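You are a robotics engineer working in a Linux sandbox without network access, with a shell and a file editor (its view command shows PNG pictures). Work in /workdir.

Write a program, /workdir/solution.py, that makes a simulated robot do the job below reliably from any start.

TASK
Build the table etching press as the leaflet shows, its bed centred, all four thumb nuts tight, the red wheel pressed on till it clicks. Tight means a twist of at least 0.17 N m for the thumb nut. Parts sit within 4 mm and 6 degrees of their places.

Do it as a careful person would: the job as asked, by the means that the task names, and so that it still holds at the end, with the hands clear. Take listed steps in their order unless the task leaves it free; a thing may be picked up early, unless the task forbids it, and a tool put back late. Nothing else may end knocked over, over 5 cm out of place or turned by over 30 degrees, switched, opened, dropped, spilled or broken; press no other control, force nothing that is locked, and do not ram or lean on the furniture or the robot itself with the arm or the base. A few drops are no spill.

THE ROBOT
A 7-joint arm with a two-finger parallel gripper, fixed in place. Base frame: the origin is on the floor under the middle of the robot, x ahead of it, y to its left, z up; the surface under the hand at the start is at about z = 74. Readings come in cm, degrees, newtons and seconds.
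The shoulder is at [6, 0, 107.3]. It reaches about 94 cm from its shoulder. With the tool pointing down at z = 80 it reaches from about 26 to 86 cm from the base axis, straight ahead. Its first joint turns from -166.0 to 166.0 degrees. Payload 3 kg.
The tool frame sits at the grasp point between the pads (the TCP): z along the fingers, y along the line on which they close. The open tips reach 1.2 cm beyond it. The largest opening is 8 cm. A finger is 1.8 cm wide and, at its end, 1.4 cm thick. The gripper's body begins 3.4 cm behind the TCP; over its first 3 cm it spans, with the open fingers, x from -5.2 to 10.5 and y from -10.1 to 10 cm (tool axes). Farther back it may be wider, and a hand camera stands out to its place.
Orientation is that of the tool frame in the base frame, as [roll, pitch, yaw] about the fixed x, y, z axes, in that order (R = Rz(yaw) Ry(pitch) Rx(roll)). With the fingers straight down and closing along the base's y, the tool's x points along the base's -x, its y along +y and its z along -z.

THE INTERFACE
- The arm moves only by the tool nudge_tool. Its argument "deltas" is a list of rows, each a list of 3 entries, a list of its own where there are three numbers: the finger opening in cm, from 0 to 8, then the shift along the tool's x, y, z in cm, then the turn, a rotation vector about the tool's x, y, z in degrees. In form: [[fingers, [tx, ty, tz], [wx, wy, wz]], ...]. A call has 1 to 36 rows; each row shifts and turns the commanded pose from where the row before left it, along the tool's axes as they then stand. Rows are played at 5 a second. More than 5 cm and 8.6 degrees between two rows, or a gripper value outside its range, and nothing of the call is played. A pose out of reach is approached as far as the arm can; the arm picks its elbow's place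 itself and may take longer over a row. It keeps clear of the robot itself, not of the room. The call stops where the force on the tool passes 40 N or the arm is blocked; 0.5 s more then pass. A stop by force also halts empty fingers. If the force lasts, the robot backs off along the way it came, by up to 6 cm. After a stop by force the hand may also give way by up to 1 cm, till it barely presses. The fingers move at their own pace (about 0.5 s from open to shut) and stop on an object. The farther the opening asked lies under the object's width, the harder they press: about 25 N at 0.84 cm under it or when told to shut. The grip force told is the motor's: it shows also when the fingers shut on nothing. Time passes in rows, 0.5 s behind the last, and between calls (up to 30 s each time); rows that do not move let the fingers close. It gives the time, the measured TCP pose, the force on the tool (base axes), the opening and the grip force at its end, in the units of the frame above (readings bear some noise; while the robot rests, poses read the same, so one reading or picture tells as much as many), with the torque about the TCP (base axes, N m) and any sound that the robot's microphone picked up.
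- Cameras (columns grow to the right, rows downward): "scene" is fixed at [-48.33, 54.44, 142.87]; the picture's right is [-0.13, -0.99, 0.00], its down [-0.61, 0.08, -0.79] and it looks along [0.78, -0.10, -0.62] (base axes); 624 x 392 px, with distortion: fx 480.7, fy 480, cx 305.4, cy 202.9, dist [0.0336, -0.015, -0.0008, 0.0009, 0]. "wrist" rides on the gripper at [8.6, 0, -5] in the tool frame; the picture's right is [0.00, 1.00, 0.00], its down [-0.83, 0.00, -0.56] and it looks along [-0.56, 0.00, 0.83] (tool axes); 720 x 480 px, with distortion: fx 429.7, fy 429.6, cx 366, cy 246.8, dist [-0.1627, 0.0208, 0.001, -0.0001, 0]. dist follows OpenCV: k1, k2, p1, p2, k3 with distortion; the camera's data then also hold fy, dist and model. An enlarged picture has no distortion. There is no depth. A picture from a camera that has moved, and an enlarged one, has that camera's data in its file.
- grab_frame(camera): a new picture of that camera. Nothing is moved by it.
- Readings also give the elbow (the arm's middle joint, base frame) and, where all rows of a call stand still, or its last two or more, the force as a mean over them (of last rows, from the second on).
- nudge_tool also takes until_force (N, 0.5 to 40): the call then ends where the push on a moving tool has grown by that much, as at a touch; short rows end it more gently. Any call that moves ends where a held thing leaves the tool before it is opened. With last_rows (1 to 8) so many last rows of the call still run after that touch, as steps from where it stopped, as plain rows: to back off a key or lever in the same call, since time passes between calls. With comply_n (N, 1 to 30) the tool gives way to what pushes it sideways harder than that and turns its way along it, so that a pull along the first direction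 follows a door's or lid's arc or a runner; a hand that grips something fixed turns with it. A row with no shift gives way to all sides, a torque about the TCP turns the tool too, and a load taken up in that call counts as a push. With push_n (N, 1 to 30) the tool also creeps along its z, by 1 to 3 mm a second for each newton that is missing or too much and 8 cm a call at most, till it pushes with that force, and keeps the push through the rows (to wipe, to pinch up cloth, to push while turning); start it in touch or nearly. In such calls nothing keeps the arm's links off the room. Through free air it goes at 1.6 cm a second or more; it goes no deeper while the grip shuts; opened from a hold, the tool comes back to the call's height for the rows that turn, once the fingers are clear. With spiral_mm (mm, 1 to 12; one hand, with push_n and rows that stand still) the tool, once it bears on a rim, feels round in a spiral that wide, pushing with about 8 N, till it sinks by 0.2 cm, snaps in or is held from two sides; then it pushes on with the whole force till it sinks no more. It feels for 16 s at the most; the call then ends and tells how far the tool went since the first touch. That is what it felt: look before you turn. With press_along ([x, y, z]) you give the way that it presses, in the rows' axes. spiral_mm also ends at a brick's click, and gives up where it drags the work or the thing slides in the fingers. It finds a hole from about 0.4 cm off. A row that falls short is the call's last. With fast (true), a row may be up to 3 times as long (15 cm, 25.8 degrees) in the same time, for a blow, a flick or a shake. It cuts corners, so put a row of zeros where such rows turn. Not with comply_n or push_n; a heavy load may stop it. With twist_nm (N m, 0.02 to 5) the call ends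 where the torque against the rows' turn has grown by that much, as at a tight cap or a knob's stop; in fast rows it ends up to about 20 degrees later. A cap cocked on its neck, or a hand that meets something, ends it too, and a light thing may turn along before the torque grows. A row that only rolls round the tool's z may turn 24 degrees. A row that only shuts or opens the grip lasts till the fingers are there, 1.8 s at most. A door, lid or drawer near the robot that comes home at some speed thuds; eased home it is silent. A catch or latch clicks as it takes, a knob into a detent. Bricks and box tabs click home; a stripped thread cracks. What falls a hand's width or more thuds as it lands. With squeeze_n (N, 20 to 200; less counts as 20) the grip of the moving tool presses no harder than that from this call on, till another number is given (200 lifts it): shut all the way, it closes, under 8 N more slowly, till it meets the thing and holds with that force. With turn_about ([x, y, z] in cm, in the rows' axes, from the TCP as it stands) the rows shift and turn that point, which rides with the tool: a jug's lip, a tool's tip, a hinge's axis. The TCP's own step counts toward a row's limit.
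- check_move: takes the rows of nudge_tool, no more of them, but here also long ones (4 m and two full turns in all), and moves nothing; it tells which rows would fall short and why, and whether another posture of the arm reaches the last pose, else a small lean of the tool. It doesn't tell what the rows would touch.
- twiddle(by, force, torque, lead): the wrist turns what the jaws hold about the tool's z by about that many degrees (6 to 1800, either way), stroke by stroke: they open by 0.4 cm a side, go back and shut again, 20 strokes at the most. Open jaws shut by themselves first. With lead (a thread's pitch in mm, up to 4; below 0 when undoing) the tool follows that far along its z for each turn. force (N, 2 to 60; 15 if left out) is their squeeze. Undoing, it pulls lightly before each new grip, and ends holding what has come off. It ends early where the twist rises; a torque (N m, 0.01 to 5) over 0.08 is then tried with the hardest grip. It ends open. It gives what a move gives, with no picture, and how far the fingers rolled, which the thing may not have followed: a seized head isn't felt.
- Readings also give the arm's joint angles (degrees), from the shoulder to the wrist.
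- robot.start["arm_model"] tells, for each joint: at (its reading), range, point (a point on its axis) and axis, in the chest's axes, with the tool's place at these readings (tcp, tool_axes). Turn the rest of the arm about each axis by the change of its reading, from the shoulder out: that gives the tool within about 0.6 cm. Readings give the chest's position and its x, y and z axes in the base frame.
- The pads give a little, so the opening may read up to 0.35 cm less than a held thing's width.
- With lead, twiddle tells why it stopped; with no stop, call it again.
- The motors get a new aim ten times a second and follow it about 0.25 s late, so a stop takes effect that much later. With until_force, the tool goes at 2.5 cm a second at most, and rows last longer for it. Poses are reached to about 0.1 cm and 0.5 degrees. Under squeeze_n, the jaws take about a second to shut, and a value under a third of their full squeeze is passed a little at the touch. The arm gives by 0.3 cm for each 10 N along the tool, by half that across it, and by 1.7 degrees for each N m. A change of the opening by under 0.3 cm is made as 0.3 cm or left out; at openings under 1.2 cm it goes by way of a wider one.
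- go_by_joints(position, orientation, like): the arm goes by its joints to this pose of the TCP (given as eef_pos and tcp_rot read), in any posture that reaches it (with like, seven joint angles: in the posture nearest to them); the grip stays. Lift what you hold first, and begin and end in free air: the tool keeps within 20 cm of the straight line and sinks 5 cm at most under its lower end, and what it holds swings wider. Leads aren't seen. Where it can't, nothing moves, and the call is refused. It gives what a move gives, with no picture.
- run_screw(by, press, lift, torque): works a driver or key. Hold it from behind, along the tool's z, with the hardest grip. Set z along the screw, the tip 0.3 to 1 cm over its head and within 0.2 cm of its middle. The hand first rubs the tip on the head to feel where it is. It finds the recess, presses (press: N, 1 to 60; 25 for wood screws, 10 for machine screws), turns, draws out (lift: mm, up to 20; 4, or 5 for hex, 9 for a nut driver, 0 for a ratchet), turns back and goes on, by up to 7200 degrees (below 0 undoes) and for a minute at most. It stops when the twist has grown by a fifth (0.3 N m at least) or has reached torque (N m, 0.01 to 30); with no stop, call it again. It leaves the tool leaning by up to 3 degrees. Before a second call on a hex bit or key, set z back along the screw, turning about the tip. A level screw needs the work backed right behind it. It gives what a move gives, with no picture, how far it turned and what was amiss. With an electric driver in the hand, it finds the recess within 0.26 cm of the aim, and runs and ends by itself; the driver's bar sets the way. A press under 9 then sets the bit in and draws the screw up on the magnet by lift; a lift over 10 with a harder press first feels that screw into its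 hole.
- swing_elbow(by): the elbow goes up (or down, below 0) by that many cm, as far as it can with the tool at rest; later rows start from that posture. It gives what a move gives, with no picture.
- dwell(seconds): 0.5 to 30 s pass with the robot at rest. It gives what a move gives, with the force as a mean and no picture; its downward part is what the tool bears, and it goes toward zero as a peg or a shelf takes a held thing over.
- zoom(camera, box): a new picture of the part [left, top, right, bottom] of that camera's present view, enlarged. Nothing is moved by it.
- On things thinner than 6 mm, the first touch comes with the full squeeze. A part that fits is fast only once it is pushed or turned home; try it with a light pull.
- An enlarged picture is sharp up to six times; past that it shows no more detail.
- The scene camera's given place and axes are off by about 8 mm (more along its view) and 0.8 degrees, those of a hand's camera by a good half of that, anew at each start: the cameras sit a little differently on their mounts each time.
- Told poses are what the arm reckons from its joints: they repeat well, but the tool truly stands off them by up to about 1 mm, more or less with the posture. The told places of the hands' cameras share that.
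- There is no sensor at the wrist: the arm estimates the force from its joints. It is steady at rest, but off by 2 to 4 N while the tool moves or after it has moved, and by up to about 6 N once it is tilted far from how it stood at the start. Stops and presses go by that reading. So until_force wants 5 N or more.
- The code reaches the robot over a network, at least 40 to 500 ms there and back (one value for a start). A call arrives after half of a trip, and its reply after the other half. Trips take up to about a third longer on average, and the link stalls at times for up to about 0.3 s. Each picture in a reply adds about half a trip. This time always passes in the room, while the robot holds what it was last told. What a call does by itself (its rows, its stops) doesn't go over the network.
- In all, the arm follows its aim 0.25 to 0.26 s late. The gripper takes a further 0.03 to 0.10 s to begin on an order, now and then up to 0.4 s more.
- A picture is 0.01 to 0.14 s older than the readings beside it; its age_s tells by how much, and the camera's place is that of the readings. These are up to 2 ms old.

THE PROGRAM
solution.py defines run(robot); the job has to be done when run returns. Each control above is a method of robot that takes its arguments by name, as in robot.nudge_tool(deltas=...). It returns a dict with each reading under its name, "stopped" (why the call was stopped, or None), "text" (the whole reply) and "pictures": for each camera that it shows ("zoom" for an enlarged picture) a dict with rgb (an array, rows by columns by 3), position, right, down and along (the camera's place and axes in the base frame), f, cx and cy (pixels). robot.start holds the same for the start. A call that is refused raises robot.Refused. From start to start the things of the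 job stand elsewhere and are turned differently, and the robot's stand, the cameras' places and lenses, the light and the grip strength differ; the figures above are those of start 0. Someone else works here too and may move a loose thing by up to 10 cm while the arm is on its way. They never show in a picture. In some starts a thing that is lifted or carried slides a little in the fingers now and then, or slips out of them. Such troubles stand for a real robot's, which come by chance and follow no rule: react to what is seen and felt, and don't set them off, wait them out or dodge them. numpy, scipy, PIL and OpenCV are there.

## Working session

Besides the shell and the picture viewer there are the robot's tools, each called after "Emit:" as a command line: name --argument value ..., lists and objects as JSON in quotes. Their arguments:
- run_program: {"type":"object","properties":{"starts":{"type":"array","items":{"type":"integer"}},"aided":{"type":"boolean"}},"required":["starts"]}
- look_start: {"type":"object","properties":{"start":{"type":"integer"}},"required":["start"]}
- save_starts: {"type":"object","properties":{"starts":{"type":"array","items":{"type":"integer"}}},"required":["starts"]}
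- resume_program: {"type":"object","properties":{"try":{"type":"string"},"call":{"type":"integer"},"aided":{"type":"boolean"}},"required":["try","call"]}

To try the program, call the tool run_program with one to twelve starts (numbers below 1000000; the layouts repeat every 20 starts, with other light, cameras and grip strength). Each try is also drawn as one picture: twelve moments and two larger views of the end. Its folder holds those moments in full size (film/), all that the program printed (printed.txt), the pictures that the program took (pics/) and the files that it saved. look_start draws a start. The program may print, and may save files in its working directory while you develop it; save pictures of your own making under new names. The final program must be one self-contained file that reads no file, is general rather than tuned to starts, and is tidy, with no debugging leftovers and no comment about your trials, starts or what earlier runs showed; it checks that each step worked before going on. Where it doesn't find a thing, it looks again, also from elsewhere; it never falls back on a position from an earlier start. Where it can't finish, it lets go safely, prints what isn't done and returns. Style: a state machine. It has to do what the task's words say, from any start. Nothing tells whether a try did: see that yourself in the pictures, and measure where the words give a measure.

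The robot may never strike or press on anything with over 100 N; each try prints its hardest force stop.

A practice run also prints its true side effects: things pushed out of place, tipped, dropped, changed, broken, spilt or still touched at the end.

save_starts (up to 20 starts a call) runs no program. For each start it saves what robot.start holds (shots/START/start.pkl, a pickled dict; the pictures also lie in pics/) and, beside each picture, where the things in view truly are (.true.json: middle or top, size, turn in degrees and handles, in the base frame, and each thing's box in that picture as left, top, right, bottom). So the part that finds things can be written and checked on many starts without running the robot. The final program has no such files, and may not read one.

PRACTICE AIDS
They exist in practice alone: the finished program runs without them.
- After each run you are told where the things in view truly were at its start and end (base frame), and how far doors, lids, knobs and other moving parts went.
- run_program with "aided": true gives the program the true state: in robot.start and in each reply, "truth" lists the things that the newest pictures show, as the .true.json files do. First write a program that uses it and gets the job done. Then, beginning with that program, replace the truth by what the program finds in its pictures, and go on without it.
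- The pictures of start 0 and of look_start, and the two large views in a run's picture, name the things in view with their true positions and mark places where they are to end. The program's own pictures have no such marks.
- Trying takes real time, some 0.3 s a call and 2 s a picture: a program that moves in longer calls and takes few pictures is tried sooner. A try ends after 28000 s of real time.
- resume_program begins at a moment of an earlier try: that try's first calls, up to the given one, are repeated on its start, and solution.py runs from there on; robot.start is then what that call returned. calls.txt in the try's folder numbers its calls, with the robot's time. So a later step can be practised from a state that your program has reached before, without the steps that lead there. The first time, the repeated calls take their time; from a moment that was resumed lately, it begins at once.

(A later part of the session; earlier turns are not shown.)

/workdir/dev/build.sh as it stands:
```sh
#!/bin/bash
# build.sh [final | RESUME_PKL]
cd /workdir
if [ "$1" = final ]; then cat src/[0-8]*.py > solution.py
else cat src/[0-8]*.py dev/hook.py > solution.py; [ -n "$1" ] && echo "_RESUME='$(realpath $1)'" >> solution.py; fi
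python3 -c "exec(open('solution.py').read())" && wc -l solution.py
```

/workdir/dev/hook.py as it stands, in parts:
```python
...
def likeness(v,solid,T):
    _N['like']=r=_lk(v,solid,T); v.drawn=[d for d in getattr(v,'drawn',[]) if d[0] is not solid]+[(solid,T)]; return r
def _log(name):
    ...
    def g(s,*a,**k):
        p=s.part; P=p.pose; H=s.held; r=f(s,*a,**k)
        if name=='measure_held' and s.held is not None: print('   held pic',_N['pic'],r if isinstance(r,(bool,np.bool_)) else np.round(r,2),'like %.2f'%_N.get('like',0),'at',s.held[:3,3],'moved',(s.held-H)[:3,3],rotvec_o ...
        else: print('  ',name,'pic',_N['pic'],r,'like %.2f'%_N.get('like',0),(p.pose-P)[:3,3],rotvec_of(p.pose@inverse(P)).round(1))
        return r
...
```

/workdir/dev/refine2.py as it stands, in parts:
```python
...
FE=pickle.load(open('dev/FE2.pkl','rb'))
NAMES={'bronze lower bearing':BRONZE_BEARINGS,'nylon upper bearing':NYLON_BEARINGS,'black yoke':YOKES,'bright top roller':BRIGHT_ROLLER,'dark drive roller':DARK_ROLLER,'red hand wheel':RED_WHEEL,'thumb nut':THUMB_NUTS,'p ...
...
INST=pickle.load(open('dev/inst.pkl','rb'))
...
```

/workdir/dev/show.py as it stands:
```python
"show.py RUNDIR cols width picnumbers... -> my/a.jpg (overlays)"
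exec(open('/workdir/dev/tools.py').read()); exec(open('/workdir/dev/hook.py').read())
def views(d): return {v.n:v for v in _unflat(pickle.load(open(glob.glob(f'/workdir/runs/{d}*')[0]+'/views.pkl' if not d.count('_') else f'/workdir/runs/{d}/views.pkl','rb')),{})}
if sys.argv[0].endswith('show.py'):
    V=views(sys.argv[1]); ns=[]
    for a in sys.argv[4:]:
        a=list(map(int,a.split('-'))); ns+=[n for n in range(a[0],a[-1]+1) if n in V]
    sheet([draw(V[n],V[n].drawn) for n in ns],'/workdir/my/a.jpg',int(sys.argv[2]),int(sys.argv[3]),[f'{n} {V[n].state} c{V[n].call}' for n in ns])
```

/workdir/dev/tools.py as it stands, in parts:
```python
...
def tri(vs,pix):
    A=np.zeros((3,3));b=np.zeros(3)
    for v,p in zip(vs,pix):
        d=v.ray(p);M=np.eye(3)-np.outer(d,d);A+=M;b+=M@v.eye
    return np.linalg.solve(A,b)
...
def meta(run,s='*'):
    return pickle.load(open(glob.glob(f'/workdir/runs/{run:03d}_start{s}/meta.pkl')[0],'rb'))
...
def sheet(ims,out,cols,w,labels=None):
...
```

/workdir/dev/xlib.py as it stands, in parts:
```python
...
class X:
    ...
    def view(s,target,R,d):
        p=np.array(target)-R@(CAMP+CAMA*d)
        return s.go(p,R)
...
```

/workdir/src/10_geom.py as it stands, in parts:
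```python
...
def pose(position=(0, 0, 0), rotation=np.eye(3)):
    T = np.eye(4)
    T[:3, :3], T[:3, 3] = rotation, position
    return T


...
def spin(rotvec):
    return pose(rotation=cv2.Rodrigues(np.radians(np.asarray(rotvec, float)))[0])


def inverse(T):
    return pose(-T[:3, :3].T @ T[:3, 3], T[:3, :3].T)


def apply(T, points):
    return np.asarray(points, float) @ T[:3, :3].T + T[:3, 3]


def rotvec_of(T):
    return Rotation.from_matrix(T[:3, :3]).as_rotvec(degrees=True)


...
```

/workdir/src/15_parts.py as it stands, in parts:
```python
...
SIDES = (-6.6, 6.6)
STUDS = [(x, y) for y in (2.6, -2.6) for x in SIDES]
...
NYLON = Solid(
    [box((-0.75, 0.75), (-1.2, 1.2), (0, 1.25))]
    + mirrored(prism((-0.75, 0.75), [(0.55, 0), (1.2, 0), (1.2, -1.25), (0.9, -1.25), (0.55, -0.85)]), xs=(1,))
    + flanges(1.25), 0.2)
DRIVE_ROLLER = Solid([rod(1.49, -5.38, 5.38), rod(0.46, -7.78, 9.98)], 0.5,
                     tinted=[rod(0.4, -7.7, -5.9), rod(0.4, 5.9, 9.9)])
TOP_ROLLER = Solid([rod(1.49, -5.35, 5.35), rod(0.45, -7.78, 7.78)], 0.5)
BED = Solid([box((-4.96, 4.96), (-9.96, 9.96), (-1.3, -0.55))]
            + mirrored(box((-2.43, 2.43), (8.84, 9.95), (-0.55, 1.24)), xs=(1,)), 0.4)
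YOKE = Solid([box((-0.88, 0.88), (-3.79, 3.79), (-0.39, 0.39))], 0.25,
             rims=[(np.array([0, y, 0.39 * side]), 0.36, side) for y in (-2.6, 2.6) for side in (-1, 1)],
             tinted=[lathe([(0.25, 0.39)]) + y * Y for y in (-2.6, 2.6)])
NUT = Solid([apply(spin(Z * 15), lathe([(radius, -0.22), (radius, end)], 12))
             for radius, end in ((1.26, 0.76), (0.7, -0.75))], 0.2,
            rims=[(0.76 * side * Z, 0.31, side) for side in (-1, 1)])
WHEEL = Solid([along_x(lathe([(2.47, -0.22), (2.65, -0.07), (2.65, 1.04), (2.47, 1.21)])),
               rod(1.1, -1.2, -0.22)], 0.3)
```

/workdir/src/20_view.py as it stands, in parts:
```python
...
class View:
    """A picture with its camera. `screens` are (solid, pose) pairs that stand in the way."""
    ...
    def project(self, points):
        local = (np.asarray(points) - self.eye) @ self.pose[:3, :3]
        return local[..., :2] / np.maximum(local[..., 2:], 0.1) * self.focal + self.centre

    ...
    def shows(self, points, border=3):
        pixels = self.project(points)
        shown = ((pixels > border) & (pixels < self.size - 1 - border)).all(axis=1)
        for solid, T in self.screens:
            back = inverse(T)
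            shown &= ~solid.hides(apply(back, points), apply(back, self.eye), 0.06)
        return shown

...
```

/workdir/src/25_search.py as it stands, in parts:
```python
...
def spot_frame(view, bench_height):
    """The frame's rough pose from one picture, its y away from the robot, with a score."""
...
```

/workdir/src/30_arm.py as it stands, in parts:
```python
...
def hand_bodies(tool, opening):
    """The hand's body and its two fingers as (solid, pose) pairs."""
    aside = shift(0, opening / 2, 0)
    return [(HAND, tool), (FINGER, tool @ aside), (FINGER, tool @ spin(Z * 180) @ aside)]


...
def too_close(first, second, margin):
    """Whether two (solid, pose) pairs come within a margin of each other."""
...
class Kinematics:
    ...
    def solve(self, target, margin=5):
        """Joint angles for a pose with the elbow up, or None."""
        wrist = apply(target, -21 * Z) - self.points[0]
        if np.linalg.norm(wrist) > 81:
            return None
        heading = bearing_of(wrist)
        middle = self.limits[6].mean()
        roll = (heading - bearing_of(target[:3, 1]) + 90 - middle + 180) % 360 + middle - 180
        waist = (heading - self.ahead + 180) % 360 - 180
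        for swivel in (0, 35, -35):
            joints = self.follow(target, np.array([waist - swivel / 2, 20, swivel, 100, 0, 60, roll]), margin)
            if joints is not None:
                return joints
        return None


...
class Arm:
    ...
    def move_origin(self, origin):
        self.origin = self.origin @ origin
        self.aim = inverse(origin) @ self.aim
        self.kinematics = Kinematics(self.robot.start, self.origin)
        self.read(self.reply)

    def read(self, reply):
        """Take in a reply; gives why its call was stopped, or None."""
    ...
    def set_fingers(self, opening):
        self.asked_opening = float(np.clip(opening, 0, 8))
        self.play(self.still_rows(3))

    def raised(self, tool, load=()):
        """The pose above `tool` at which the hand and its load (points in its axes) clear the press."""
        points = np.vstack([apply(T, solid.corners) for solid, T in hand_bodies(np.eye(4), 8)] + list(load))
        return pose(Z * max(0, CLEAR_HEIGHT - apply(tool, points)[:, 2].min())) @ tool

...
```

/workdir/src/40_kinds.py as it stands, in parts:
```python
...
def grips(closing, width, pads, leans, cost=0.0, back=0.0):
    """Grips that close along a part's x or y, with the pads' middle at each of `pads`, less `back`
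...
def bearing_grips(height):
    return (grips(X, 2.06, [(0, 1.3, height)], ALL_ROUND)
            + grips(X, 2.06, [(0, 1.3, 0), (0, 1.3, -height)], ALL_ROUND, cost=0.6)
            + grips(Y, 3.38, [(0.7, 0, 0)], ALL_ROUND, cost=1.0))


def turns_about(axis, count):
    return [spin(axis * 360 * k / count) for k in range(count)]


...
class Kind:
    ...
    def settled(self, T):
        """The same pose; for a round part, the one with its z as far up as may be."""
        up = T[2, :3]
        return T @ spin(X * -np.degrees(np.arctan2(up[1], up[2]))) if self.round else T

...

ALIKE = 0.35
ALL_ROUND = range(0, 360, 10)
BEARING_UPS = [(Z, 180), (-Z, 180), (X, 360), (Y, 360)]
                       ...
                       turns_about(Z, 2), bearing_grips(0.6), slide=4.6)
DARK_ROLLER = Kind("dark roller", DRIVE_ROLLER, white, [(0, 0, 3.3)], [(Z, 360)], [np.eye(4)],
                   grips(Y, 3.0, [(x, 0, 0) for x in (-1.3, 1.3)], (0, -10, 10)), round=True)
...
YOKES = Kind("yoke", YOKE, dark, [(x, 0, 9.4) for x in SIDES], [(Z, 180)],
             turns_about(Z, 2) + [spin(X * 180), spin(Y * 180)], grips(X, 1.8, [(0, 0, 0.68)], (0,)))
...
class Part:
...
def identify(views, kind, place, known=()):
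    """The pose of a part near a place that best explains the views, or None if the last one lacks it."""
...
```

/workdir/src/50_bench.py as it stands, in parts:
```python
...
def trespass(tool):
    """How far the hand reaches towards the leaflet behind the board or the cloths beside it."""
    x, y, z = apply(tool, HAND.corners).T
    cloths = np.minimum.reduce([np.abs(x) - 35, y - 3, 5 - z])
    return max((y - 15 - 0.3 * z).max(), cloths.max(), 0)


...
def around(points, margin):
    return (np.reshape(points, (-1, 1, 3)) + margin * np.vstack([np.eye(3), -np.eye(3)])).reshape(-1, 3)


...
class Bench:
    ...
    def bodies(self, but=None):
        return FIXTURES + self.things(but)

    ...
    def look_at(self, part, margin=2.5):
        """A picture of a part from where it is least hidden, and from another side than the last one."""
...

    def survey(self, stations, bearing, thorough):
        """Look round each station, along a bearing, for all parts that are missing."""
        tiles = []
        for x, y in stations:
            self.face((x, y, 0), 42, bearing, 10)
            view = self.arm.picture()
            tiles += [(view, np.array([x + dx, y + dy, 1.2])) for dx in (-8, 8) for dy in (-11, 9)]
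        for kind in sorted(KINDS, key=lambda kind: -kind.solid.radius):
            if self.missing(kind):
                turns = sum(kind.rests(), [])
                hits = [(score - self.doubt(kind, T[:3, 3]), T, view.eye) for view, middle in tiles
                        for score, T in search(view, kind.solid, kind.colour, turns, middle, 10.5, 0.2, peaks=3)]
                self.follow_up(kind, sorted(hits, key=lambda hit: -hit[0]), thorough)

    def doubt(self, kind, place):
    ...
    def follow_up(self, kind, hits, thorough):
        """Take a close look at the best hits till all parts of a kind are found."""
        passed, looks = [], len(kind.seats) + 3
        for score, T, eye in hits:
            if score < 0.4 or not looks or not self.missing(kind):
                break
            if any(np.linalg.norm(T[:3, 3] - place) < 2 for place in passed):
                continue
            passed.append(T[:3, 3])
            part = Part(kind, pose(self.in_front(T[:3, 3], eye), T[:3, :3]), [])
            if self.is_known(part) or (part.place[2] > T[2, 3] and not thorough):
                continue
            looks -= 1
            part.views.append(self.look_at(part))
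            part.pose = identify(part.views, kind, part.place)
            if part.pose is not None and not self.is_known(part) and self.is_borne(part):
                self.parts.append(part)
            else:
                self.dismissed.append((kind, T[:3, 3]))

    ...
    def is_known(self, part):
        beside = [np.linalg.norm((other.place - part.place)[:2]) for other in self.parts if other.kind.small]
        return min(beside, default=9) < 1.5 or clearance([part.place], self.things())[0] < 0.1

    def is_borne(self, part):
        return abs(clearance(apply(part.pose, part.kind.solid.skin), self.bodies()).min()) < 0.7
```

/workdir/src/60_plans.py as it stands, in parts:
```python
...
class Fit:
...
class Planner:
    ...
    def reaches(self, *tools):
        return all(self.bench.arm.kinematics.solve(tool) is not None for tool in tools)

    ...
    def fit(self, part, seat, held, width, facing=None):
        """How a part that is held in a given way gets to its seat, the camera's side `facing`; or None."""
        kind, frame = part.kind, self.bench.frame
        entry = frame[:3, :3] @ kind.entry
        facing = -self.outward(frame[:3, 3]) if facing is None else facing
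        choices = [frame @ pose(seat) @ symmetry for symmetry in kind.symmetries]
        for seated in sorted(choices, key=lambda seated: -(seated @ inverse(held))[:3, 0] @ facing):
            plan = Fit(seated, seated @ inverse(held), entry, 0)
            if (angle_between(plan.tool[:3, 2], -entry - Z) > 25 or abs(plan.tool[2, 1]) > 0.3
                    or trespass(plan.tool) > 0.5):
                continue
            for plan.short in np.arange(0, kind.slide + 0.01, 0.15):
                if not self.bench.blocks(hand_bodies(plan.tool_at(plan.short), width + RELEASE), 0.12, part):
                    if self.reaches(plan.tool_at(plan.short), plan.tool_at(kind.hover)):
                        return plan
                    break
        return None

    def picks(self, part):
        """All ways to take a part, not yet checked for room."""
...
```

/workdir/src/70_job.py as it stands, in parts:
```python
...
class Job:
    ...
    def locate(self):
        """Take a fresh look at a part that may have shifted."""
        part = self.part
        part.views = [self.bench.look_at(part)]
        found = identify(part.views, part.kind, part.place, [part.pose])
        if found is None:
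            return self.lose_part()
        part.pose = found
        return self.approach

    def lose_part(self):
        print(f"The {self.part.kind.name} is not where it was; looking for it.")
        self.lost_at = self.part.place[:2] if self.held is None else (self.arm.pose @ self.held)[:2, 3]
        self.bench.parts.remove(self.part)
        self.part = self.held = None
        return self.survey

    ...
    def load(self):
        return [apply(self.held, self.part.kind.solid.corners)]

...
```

```bash
cd /workdir && cat > dev/t8.py <<'EOF'
__name__='x'
exec(open('/workdir/dev/refine2.py').read())
class R: pass
for s,kind in ((3,DARK_ROLLER),(6,YOKES)):
    run,F,E=FE[s]
    r=R(); r.start=pickle.load(open(f'shots/{s}/start.pkl','rb')); job=Job(r); job.arm.move_origin(F); B=job.bench; P=job.planner
    B.parts=[Part(NAMES[n],NAMES[n].settled(T),[]) for (s2,i),(n,T,c) in INST.items() if s2==s]
    print(job.arm.kinematics.points[0],job.arm.kinematics.points[1],F[:3,3])
    for p in B.parts:
        if p.kind is not kind: continue
        print(p.place,rotvec_of(p.pose),apply(F,p.place))
        for pk in sorted(P.picks(p),key=lambda k:k.cost)[:24:2]:
            hb=hand_bodies(pk.tool,pk.opening); w=pk.tool@pose(-7*Z)
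            print('  ',pk.tool[:3,3],pk.tool[:3,2],pk.opening,[[i for i,o in enumerate(B.bodies(p)) if too_close(b,o,m)] for b,m in zip(hb,(.3,.08,.08))],P.reaches(pk.tool),P.reaches(w),P.reaches(job.arm.raised(w)),bool(P.fit(p,kind.seats[0],pk.held,pk.width)))
EOF
python3 dev/t8.py
```

```text
[ 12.95 -67.51  32.38] [ 12.95 -67.51  32.38] [73.51 12.95 74.92]
[-21.51   8.1    1.38] [-0.   -0.07 -0.19] [81.6  34.47 76.3 ]
   [-20.22   8.09   1.69] [ 0. -0. -1.] 4.6 [[], [], []] False False False True
   [-20.22   8.09   1.69] [ 0. -0. -1.] 4.6 [[], [], []] False False False False
   [-20.22   8.09   1.94] [ 0. -0. -1.] 4.6 [[], [], []] False False False True
   [-20.22   8.09   1.69] [ 0. -0. -1.] 3.7 [[], [], []] False False False True
   [-20.16   8.09   1.68] [-0.17  0.   -0.99] 4.6 [[], [], []] False False False True
   [-20.27   8.09   1.68] [ 0.17 -0.   -0.98] 4.6 [[], [], []] False False False True
   [-20.22   8.09   1.94] [ 0. -0. -1.] 4.6 [[], [], []] False False False False
   [-20.22   8.09   1.69] [ 0. -0. -1.] 3.7 [[], [], []] False False False False
   [-20.16   8.09   1.68] [-0.17  0.   -0.99] 4.6 [[], [], []] False False False False
   [-20.27   8.09   1.68] [ 0.17 -0.   -0.98] 4.6 [[], [], []] False False False False
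   [-20.22   8.09   1.94] [ 0. -0. -1.] 3.7 [[], [], []] False False False True
   [-20.16   8.09   1.93] [-0.17  0.   -0.99] 4.6 [[], [], []] False False False True
[ 12.19 -49.23  32.4 ] [ 12.19 -49.23  32.4 ] [32.14 43.47 74.9 ]
[-26.52  -4.96   1.28] [-0.34  0.2  90.04] [ 9.86 58.69 76.18]
   [-26.52  -4.96   2.26] [ 0.  0. -1.] 3.4000000000000004 [[], [], []] True True True True
   [-26.52  -4.96   2.26] [ 0.  0. -1.] 3.4000000000000004 [[], [], []] True True False True
   [-26.52  -4.96   2.26] [ 0.  0. -1.] 2.5 [[], [], []] True True True True
   [-26.52  -4.96   2.26] [ 0.  0. -1.] 2.5 [[], [], []] True True True True
   [-26.52  -4.96   2.26] [ 0.  0. -1.] 2.5 [[], [], []] True True False True
   [-26.52  -4.96   2.26] [ 0.  0. -1.] 2.5 [[], [], []] True True False True
   [-26.52  -4.96   2.51] [ 0.  0. -1.] 2.5 [[], [], []] True True True True
   [-26.52  -4.96   2.51] [ 0.  0. -1.] 2.5 [[], [], []] True True False True
[-16.51  -4.97   1.29] [-1.24 -0.72 89.56] [16.94 51.61 76.19]
   [-16.53  -4.96   2.27] [ 0.02 -0.   -1.  ] 3.4000000000000004 [[3], [], []] True True True True
   [-16.53  -4.96   2.27] [ 0.02 -0.   -1.  ] 3.4000000000000004 [[], [], []] True True False True
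   [-16.53  -4.96   2.52] [ 0.02 -0.   -1.  ] 3.4000000000000004 [[3], [], []] True True True True
   [-16.53  -4.96   2.27] [ 0.02 -0.   -1.  ] 2.5 [[3], [], []] True True True True
   [-16.53  -4.96   2.27] [ 0.02 -0.   -1.  ] 2.5 [[], [], []] True True False True
   [-16.53  -4.96   2.27] [ 0.02 -0.   -1.  ] 2.5 [[], [], []] True True False True
   [-16.53  -4.96   2.52] [ 0.02 -0.   -1.  ] 2.5 [[3], [], []] True True True True
   [-16.53  -4.96   2.52] [ 0.02 -0.   -1.  ] 2.5 [[], [], []] True True False True
```

```bash
cd /workdir && python3 - <<'EOF'
s=open('src/40_kinds.py').read()
a=s.index('DARK_ROLLER ='); b=s.index('KINDS =')
s=s[:a]+'''ROLLS = [spin(X * angle) for angle in (0, 8, -8, 13, -13)]
DARK_ROLLER = Kind("dark roller", DRIVE_ROLLER, white, [(0, 0, 3.3)], [(Z, 360)], ROLLS,
                   grips(Y, 3.0, [(x, 0, 0) for x in (-1.3, 1.3)], (0, -10, 10)), round=True)
PRESS_BED = Kind("bed", BED, brown, [(0, 0, 6.1)], [(Z, 180)], turns_about(Z, 2),
                 grips(Y, 1.2, [(0, -9.4, 0.6)], (0,)), play=(0.4, 0.2, 0.25))
BRIGHT_ROLLER = Kind("bright roller", TOP_ROLLER, white, [(0, 0, 7.1)], [(Z, 180)],
                     [turn @ roll for turn in turns_about(Z, 2) for roll in ROLLS],
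                     grips(Y, 3.0, [(0, 0, 0)], (0, -10, 10)), play=(0.13, 0.35, 0.25), round=True)
NYLON_BEARINGS = Kind("nylon bearing", NYLON, white, [(x, 0, 7.6) for x in SIDES], BEARING_UPS,
                      turns_about(Z, 2), bearing_grips(0.95), slide=1.4)
YOKES = Kind("yoke", YOKE, dark, [(x, 0, 9.4) for x in SIDES], [(Z, 180)],
             turns_about(Z, 2) + [spin(X * 180), spin(Y * 180)], grips(X, 1.8, [(0, 0, 0.68)], (0, -10, 10, -20, 20)))
THUMB_NUTS = Kind("thumb nut", NUT, gleaming, [(x, y, 10.5) for x, y in STUDS], [(Z, 30), (-Z, 30), (X, 360)],
                  turns_about(Z, 12), grips(X, 2.415, [(0, 0, 0.25)], range(0, 181, 10), back=0.35), proud=0.7)
RED_WHEEL = Kind("wheel", WHEEL, red, [(9.2, 0, 3.3)], [(Z, 360), (X, 1), (-X, 1)], turns_about(X, 12),
                 grips(Y, 5.38, [(0.48, 0, 0)], range(-90, 91, 10)), proud=1.3, round=True, sideways=True)
'''+s[b:]
open('src/40_kinds.py','w').write(s)
s=open('src/30_arm.py').read()
s=s.replace("for swivel in (0, 35, -35):","for swivel in (0, 35, -35, 65, -65):")
open('src/30_arm.py','w').write(s)
s=open('src/60_plans.py').read()
s=s.replace('''        choices = [frame @ pose(seat) @ symmetry for symmetry in kind.symmetries]
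        for seated in sorted(choices, key=lambda seated: -(seated @ inverse(held))[:3, 0] @ facing):
            plan = Fit(seated, seated @ inverse(held), entry, 0)
''','''        choices = [frame @ pose(seat) @ symmetry for symmetry in kind.symmetries]
        plans = [Fit(seated, seated @ inverse(held), entry, 0) for seated in choices]
        for plan in sorted(plans, key=lambda plan: abs(plan.tool[2, 1]) - plan.tool[:3, 0] @ facing):
''')
open('src/60_plans.py','w').write(s)
EOF
python3 dev/t7.py | grep -E "^(3|6) "; dev/build.sh
```

```text
3 bro1:0/0s4.0 bro28:20/20s4.3 dar0:13/10 bed1:0/0 bri2:2/0 nyl0:0/0s1.1 nyl72[turn w2.1 6>57 res13 at -20,-12 ->0]:0/0s0.9 yok2:0/0 yok2:1/0 thu1:1/0 thu1:1/0 thu2:2/0 thu3:3/0 whe0:30/30s0.1 4s
6 bro0:0/0s4.0 bro0:0/0s4.0 dar0:8/0 bed1:1/0 bri3:3/0 nyl0[turn w3.4 0>0 res0 at -20,-12 ->0]:0/0s1.1 nyl90[turn w3.4 50>30 res10 at -28,-12 ->0]:0/0s0.9 yok0:0/0 yok1:1/0 thu1:1/0 thu1:1/0 thu3:3/0 thu14:14/0 whe1:29/30s0.1 6s
1676 solution.py
```

Emit:
run_program --starts '[7]'

```text
start 7: the program ran to its end; ended at 155 s after 91 calls; force stops 0; side effects: etcher low1 is still touched; picture: runs/012_start7/film.png
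truly, at the start (base frame, cm): bronze lower bearing middle [18.1, 59.6, 75.0], turned -127.0 degrees; nylon upper bearing middle [7.8, 49.1, 75.2], turned -30.0 degrees; black yoke middle [20.5, 48.1, 76.2], turned 45.0 degrees; bronze lower bearing middle [12.5, 53.1, 75.0], turned 66.0 degrees; nylon upper bearing middle [33.8, 18.2, 75.8], turned 126.0 degrees; black yoke middle [27.6, 41.0, 76.2], turned 45.0 degrees; dark drive roller middle [34.0, 53.0, 76.5], turned -135.0 degrees; bright top roller middle [28.6, 49.1, 76.5], turned -134.0 degrees; press bed middle [55.9, 17.0, 77.1], turned -45.0 degrees; thumb nut middle [41.8, 8.7, 74.7], turned -45.0 degrees; thumb nut middle [62.8, 6.4, 74.9], turned 134.0 degrees; thumb nut middle [59.2, 2.2, 75.2], turned -136.0 degrees; thumb nut middle [70.0, 13.4, 75.0], turned -73.0 degrees; red hand wheel middle [41.9, 16.2, 77.5], turned 45.0 degrees; table press frame middle [42.8, 32.9, 80.4], turned -45.0 degrees; table etching press leaflet middle [54.0, 54.3, 87.3], turned -45.0 degrees
truly, at the end (base frame, cm): bronze lower bearing middle [18.1, 59.6, 75.0], turned -127.0 degrees; nylon upper bearing middle [7.8, 49.1, 75.2], turned -30.0 degrees; black yoke middle [20.5, 48.1, 76.2], turned 45.0 degrees; bronze lower bearing middle [38.2, 37.5, 87.3], turned -45.0 degrees; nylon upper bearing middle [33.8, 18.2, 75.8], turned 126.0 degrees; black yoke middle [27.6, 41.0, 76.2], turned 45.0 degrees; dark drive roller middle [34.0, 53.0, 76.5], turned -135.0 degrees; bright top roller middle [28.6, 49.1, 76.5], turned -134.0 degrees; press bed middle [55.9, 17.0, 77.1], turned -45.0 degrees; thumb nut middle [41.8, 8.7, 74.7], turned -45.0 degrees; thumb nut middle [62.8, 6.4, 74.9], turned 134.0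 degrees; thumb nut middle [59.2, 2.2, 75.2], turned -136.0 degrees; thumb nut middle [70.0, 13.4, 75.0], turned -73.0 degrees; red hand wheel middle [41.9, 16.2, 77.5], turned 45.0 degrees; table press frame middle [42.8, 32.9, 80.4], turned -45.0 degrees; table press board middle [41.4, 31.5, 75.0], turned -45.0 degrees
45] tilt 1 [0.74]
   identify pic 13 bright roller [-21.5    1.43   1.56] tilt 1 [0.75]
   identify pic 14 yoke [-16.5   -5.05   1.29] tilt 1 [0.85]
   identify pic 15 yoke [-26.5   -5.07   1.24] tilt 1 [0.85]
   identify pic 16 wheel [ 11.29 -12.43   2.88] tilt 2 [0.69]
   identify pic 17 nylon bearing [-36.22 -13.4    0.41] tilt 0 [0.73]
   identify pic 18 nylon bearing [42.8 12.8  1.2] NONE 0.03
   identify pic 19 nylon bearing [-40.6  12.8   1.2] NONE 0.15
   identify pic 20 nylon bearing [-8.6 12.8  1.2] NONE 0.33
   identify pic 21 nylon bearing [-21.2  12.8   1.2] NONE 0.20
   identify pic 22 bronze bearing [-35.69  -7.22   0.03] tilt 0 [0.83]
   identify pic 23 bronze bearing [ 15.93 -18.49   2.7 ] tilt 94 [0.37]
   identify pic 24 bronze bearing [-36.44   1.32   0.01] tilt 1 [0.82]
   identify pic 25 thumb nut [ 16.45 -17.71  -0.07] tilt 0 [0.9]
   identify pic 26 thumb nut [32.86 -4.56  0.05] tilt 15 [0.85]
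   identify pic 27 thumb nut [32.95  5.46  0.25] tilt 44 [0.8]
   identify pic 28 thumb nut [33.33 -9.96  0.33] tilt 89 [0.82]
== choose call 76 pic 28 t=129 real=144 
== approach call 76 pic 28 t=129 real=144 bronze bearing [-35.69  -7.22   0.03] tilt 0
   identify pic 29 bronze bearing [-35.7   -7.21   0.17] tilt 1 [0.69 0.81]
   follow pic 29 True like 0.81 [-0.01  0.    0.14] [ 0.1  0.1 -0.2]
== grip call 82 pic 29 t=139 real=154 bronze bearing [-35.7   -7.21   0.17] tilt 1
   follow pic 30 True like 0.81 [-0.  0. -0.] [-0.1 -0.3 -0.1]
== carry call 86 pic 30 t=148 real=164 bronze bearing [-35.7   -7.21   0.17] tilt 0
nverse(H)).round(1),'open %.2f'%s.arm.opening,'grip',s.arm.reply['grip_force'])
                                                                                                                          ~~~~~~~~^^^^^
    return _wrapfunc(a, 'round', decimals=decimals, out=out)
    return _wrapit(obj, method, *args, **kwds)
    result = getattr(arr, method)(*args, **kwds)
TypeError: unsupported operand type(s) for *: 'NoneType' and 'float'

END calls 91 pics 31 t 154.4 real 173
```

```bash
cd /workdir && sed -i "s/r if isinstance(r,(bool,np.bool_)) else np.round(r,2),//" dev/hook.py && python3 dev/show.py 012_start7 3 560 8-10 18 20 23
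```

```text
(no output)
```

View /workdir/my/a.jpg

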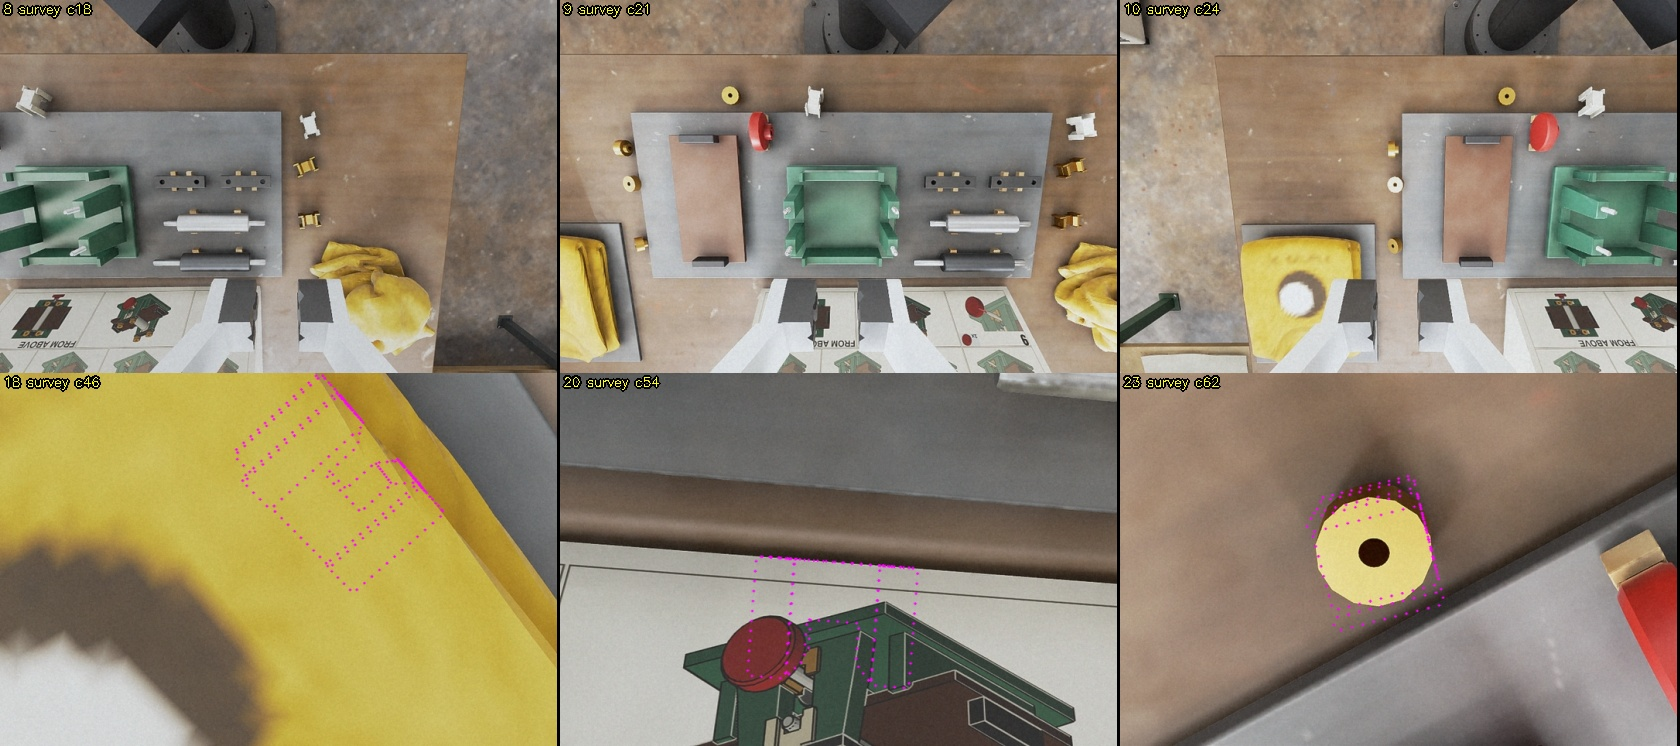

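```bash
cd /workdir && python3 - <<'EOF'
exec(open('/workdir/dev/tools.py').read())
import json
np.set_printoptions(precision=1)
for s in range(20):
    th={}
    for f in glob.glob(f'shots/{s}/pics/*.true.json')+glob.glob(f'shots/{s}/*.true.json'):
        j=json.load(open(f)); j=j['things'] if isinstance(j,dict) else j
        for t in j: th[t['name']]=t
    fr=th['table press frame']; F=pose(fr['centre'][:2]+[74.9])@spin(Z*fr['yaw']); L=[t for n,t in th.items() if 'leaflet' in n][0]
    if s==0: print(L,[ (n,t['size']) for n,t in th.items() if 'shirt' in n.lower() or 'rag' in n])
    c=apply(inverse(F),L['centre']); print(s,c[:2],round(L['yaw']-fr['yaw']),end=' | ')
EOF
```

```text
Traceback (most recent call last):
  File "<stdin>", line 9, in <module>
IndexError: list index out of range
```

```bash
cd /workdir && cat > dev/t9.py <<'EOF'
exec(open('/workdir/dev/tools.py').read())
import json
ims=[]
for s in range(20):
    th={}
    for f in glob.glob(f'shots/{s}/pics/*.true.json')+glob.glob(f'shots/{s}/*.true.json'):
        j=json.load(open(f)); j=j['things'] if isinstance(j,dict) else j
        for t in j: th[t['name']]=t
    fr=th['table press frame']; F=pose(fr['centre'][:2]+[74.9])@spin(Z*fr['yaw'])
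    v=View(pickle.load(open(f'shots/{s}/start.pkl','rb'))['pictures']['scene'])
    F=spot_frame(v,74)[1]
    xs=np.arange(-60,60,.3); ys=np.arange(45,-35,-.3); G=np.dstack([*np.meshgrid(xs,ys),-.9*np.ones((len(ys),len(xs)))])
    im=cv2.remap(v.rgb[...,::-1],v.project(apply(F,G.reshape(-1,3))).reshape(len(ys),-1,2).astype(np.float32),None,cv2.INTER_CUBIC)
    for y in(11.5,15): im[int((45-y)/.3),::4]=(255,0,255)
    ims.append(im)
sheet(ims,'my/a.jpg',5,400,range(20))
EOF
python3 dev/t9.py
```

```text
Traceback (most recent call last):
  File "/workdir/dev/t9.py", line 9, in <module>
    fr=th['table press frame']; F=pose(fr['centre'][:2]+[74.9])@spin(Z*fr['yaw'])
       ~~^^^^^^^^^^^^^^^^^^^^^
KeyError: 'table press frame'
```

View /workdir/my/a.jpg

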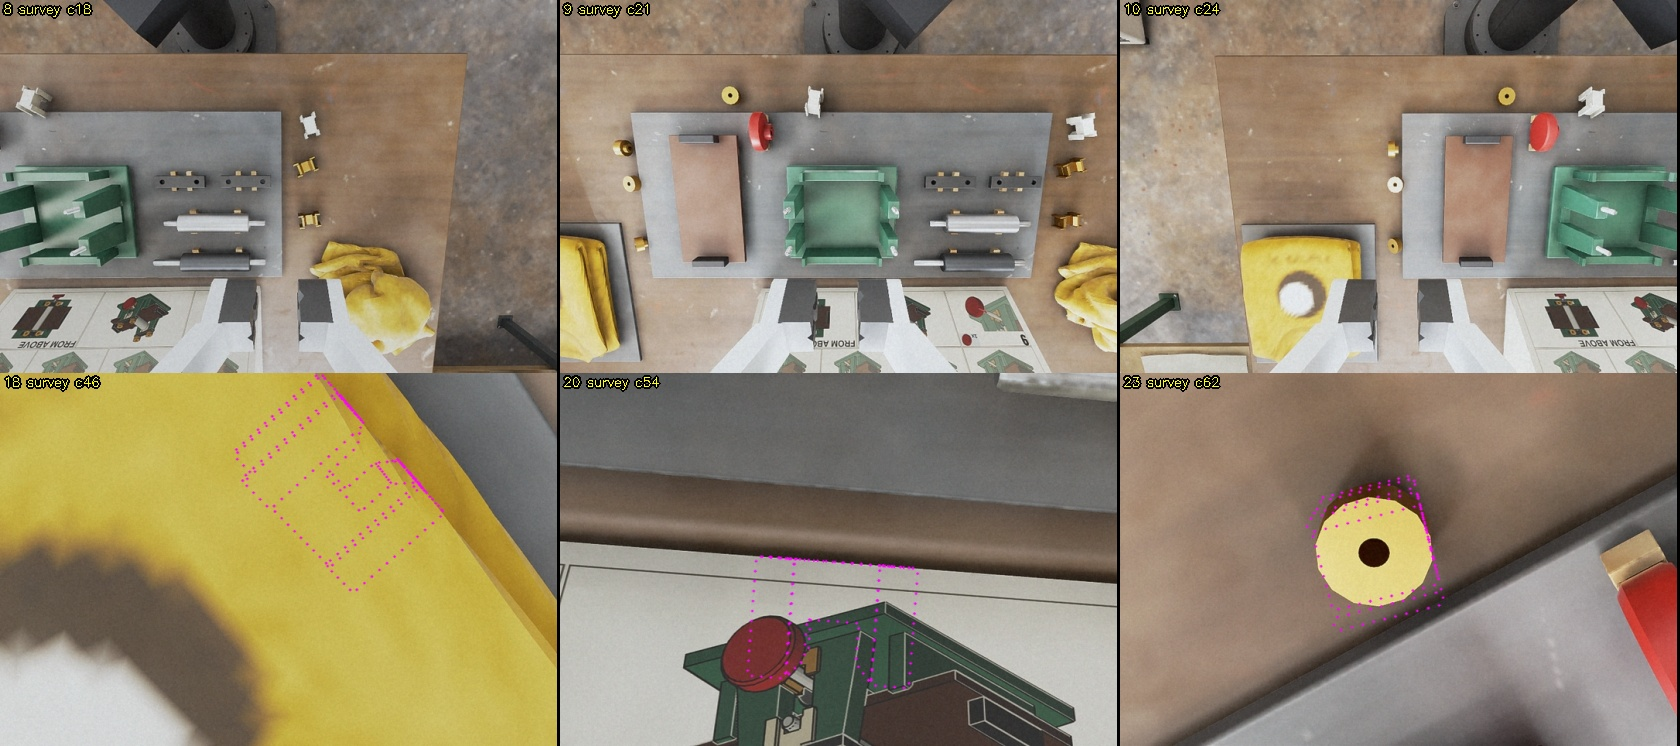

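```bash
cd /workdir && sed -i "/fr=th\[/d" dev/t9.py && python3 dev/t9.py
```

```text
(no output)
```

View /workdir/my/a.jpg

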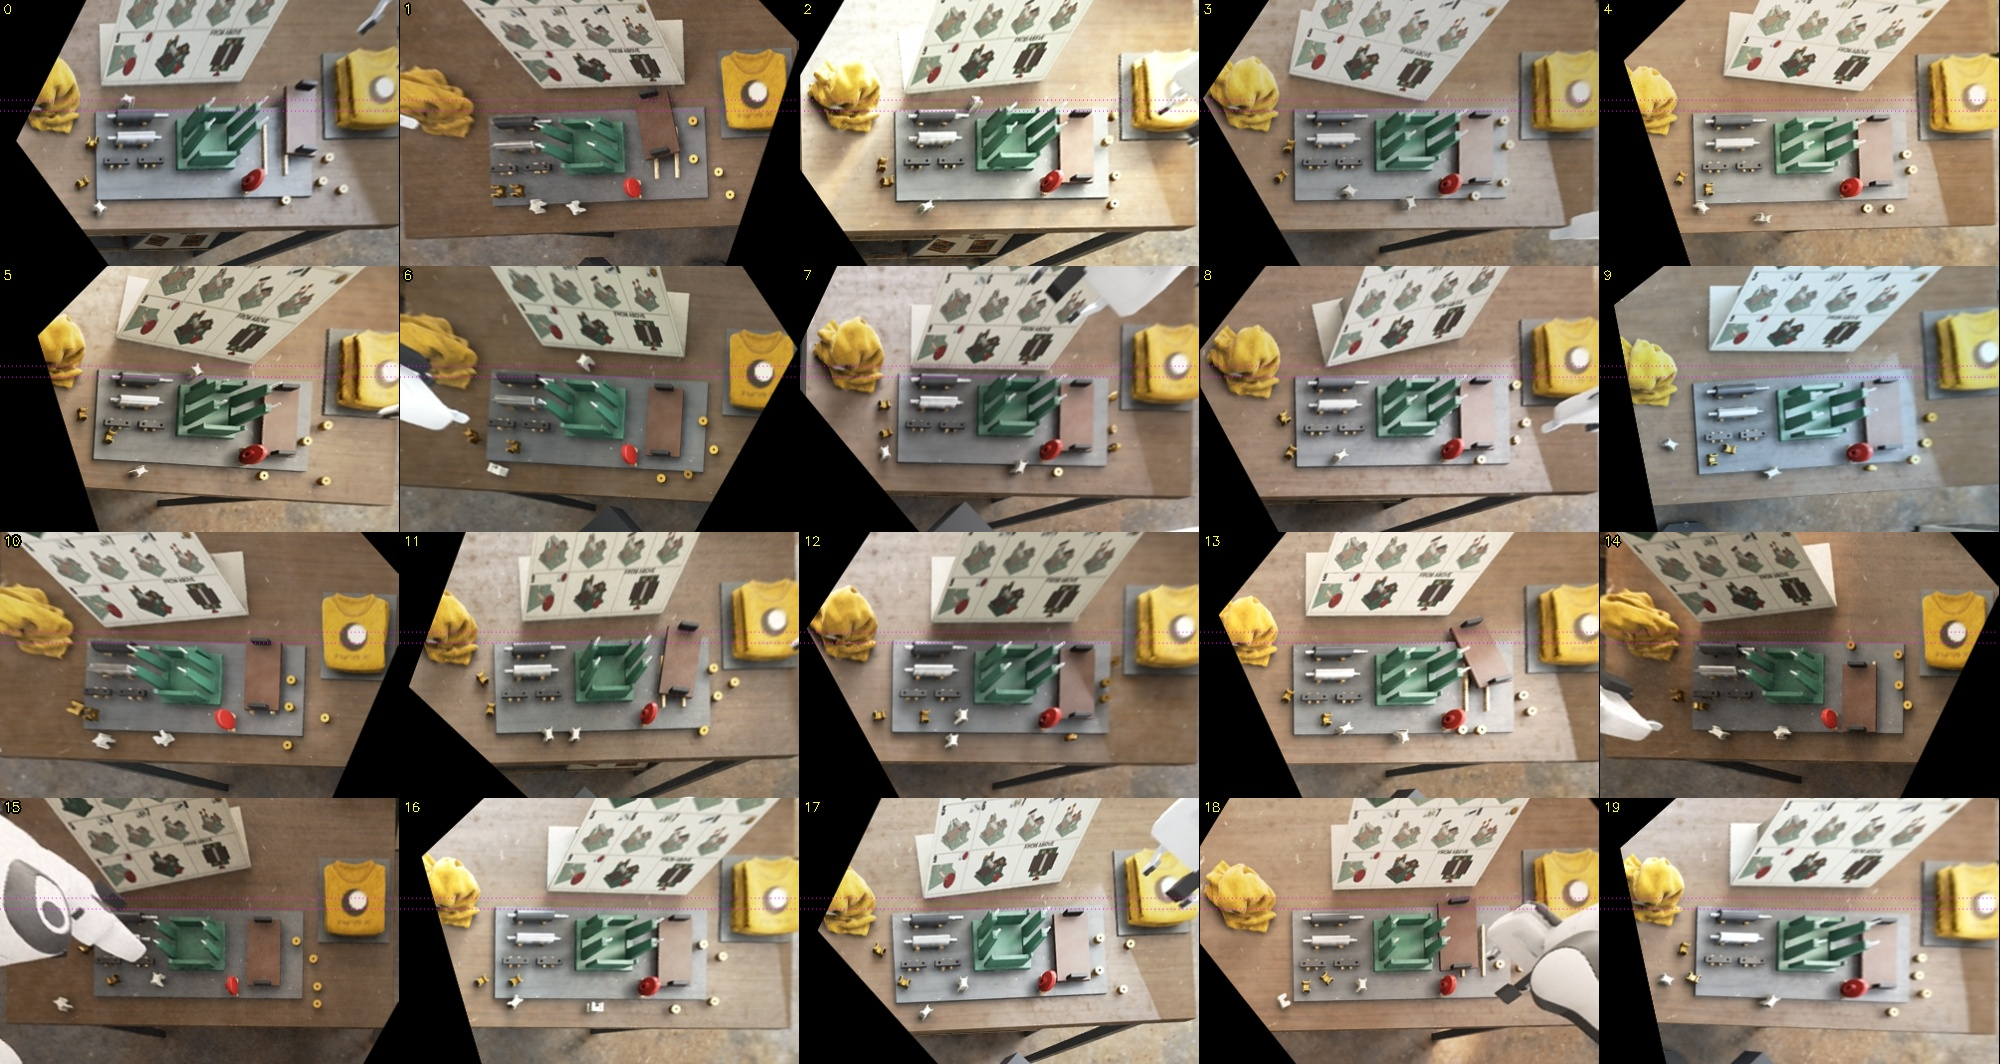

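```bash
cd /workdir && cat > dev/t10.py <<'EOF'
exec(open('/workdir/dev/show.py').read())
V=views('012_start7'); sift=cv2.SIFT_create(); K={n:sift.detectAndCompute(V[n].rgb,None) for n in V if n<22}
P=[]
for a,b in itertools.combinations(K,2):
    if K[a][1] is None or K[b][1] is None or len(K[b][0])<3 or np.linalg.norm(V[a].eye-V[b].eye)<12: continue
    for m,n in cv2.BFMatcher().knnMatch(K[a][1],K[b][1],k=2):
        if m.distance>.7*n.distance: continue
        pa,pb=K[a][0][m.queryIdx].pt,K[b][0][m.trainIdx].pt; p=tri([V[a],V[b]],[pa,pb])
        if np.linalg.norm(V[a].project(p)-pa)<2 and 13<p[1]<35 and -25<p[0]<15 and -1<p[2]<26: P.append(p)
P=np.array(P); w=np.ones(len(P),bool)
for _ in range(6):
    A=np.c_[np.ones(len(P)),P[:,0],P[:,2]]; c=np.linalg.lstsq(A[w],P[w,1],rcond=None)[0]; r=A@c-P[:,1]; w=abs(r)<max(.2,2*r[w].std())
print(len(P),w.sum(),c,P[w].min(0),P[w].max(0))
FE=pickle.load(open('dev/FE2.pkl','rb'))
for s,(run,F,E) in FE.items():
    for t in meta(run,s)[0]['truth']:
        if 'leaflet' in t['name']: print(s,t,apply(inverse(F),t['centre']))
for s in range(20):
    st=pickle.load(open(f'shots/{s}/start.pkl','rb')); F=spot_frame(View(st['pictures']['scene']),74)[1]; print(s,apply(inverse(F),(6,0,0))[:2].round(),end=' ')
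EOF
python3 dev/t10.py; grep -rh -A12 leaflet runs/012_start7/*.json 2>/dev/null | head -20
```

```text
186 162 [13.97  0.04  0.58] [-15.36  13.97   0.1 ] [ 7.   18.31  7.5 ]
7 {'name': 'table etching press leaflet', 'centre': [54.0, 54.3, 87.3], 'size': [42.0, 19.3, 26.5], 'yaw': -45.0, 'tilt': 0, 'foot_top_z': [74.0, 100.5]} [-7.2  23.06 12.33]
0 [ 17. -60.] 1 [  4. -54.] 2 [  4. -59.] 3 [ 14. -68.] 4 [ 10. -64.] 5 [  4. -64.] 6 [ 10. -50.] 7 [ -2. -49.] 8 [  5. -58.] 9 [  4. -60.] 10 [ 11. -59.] 11 [  4. -53.] 12 [ 11. -66.] 13 [ 10. -55.] 14 [  5. -60.] 15 [ 11. -59.] 16 [  3. -65.] 17 [ 15. -53.] 18 [  3. -65.] 19 [ -2. -53.] 
```

```bash
cd /workdir && python3 - <<'EOF'
s=open('src/50_bench.py').read()
s=s.replace("(y - 15 - 0.3 * z)","(y - 13.7 - 0.58 * z)")
s=s.replace('''        tiles = []
''','''        tiles = []
        self.arm.set_fingers(8)
''')
s=s.replace('''middle, 10.5, 0.2, peaks=3)]
''','''middle, 10.5, 0.2, peaks=3)
                        if view.shows(around(T[:3, 3], 1)).all()]
''')
s=s.replace('''            part.views.append(self.look_at(part))
            part.pose = identify(part.views, kind, part.place)
            if part.pose is not None and not self.is_known(part) and self.is_borne(part):
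''','''            if self.confirm(part) and not self.is_known(part) and self.is_borne(part):
''')
s=s.replace('''    def survey(''','''    def confirm(self, part):
        """Take a close look at a supposed part, and a second one if in doubt; gives whether it is there."""
        part.views = []
        for _ in range(2):
            part.views.append(self.look_at(part))
            found = identify(part.views, part.kind, part.place, [part.pose])
            if found is None:
                return False
            part.pose = found
            if likeness(part.views[-1], part.kind.solid, found) > SURE:
                break
        return likeness(part.views[0], part.kind.solid, part.pose) > ALIKE

    def survey(''')
open('src/50_bench.py','w').write(s)
s=open('src/40_kinds.py').read()
s=s.replace("ALIKE = 0.35\n","ALIKE, SURE = 0.35, 0.55\n")
open('src/40_kinds.py','w').write(s)
s=open('src/70_job.py').read()
a=s.index("        part = self.part\n        part.views = [self.bench.look_at(part)]"); b=s.index("    def lose_part")
s=s[:a]+"        return self.approach if self.bench.confirm(self.part) else self.lose_part()\n\n"+s[b:]
open('src/70_job.py','w').write(s)
EOF
dev/build.sh
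```

```text
1683 solution.py
```

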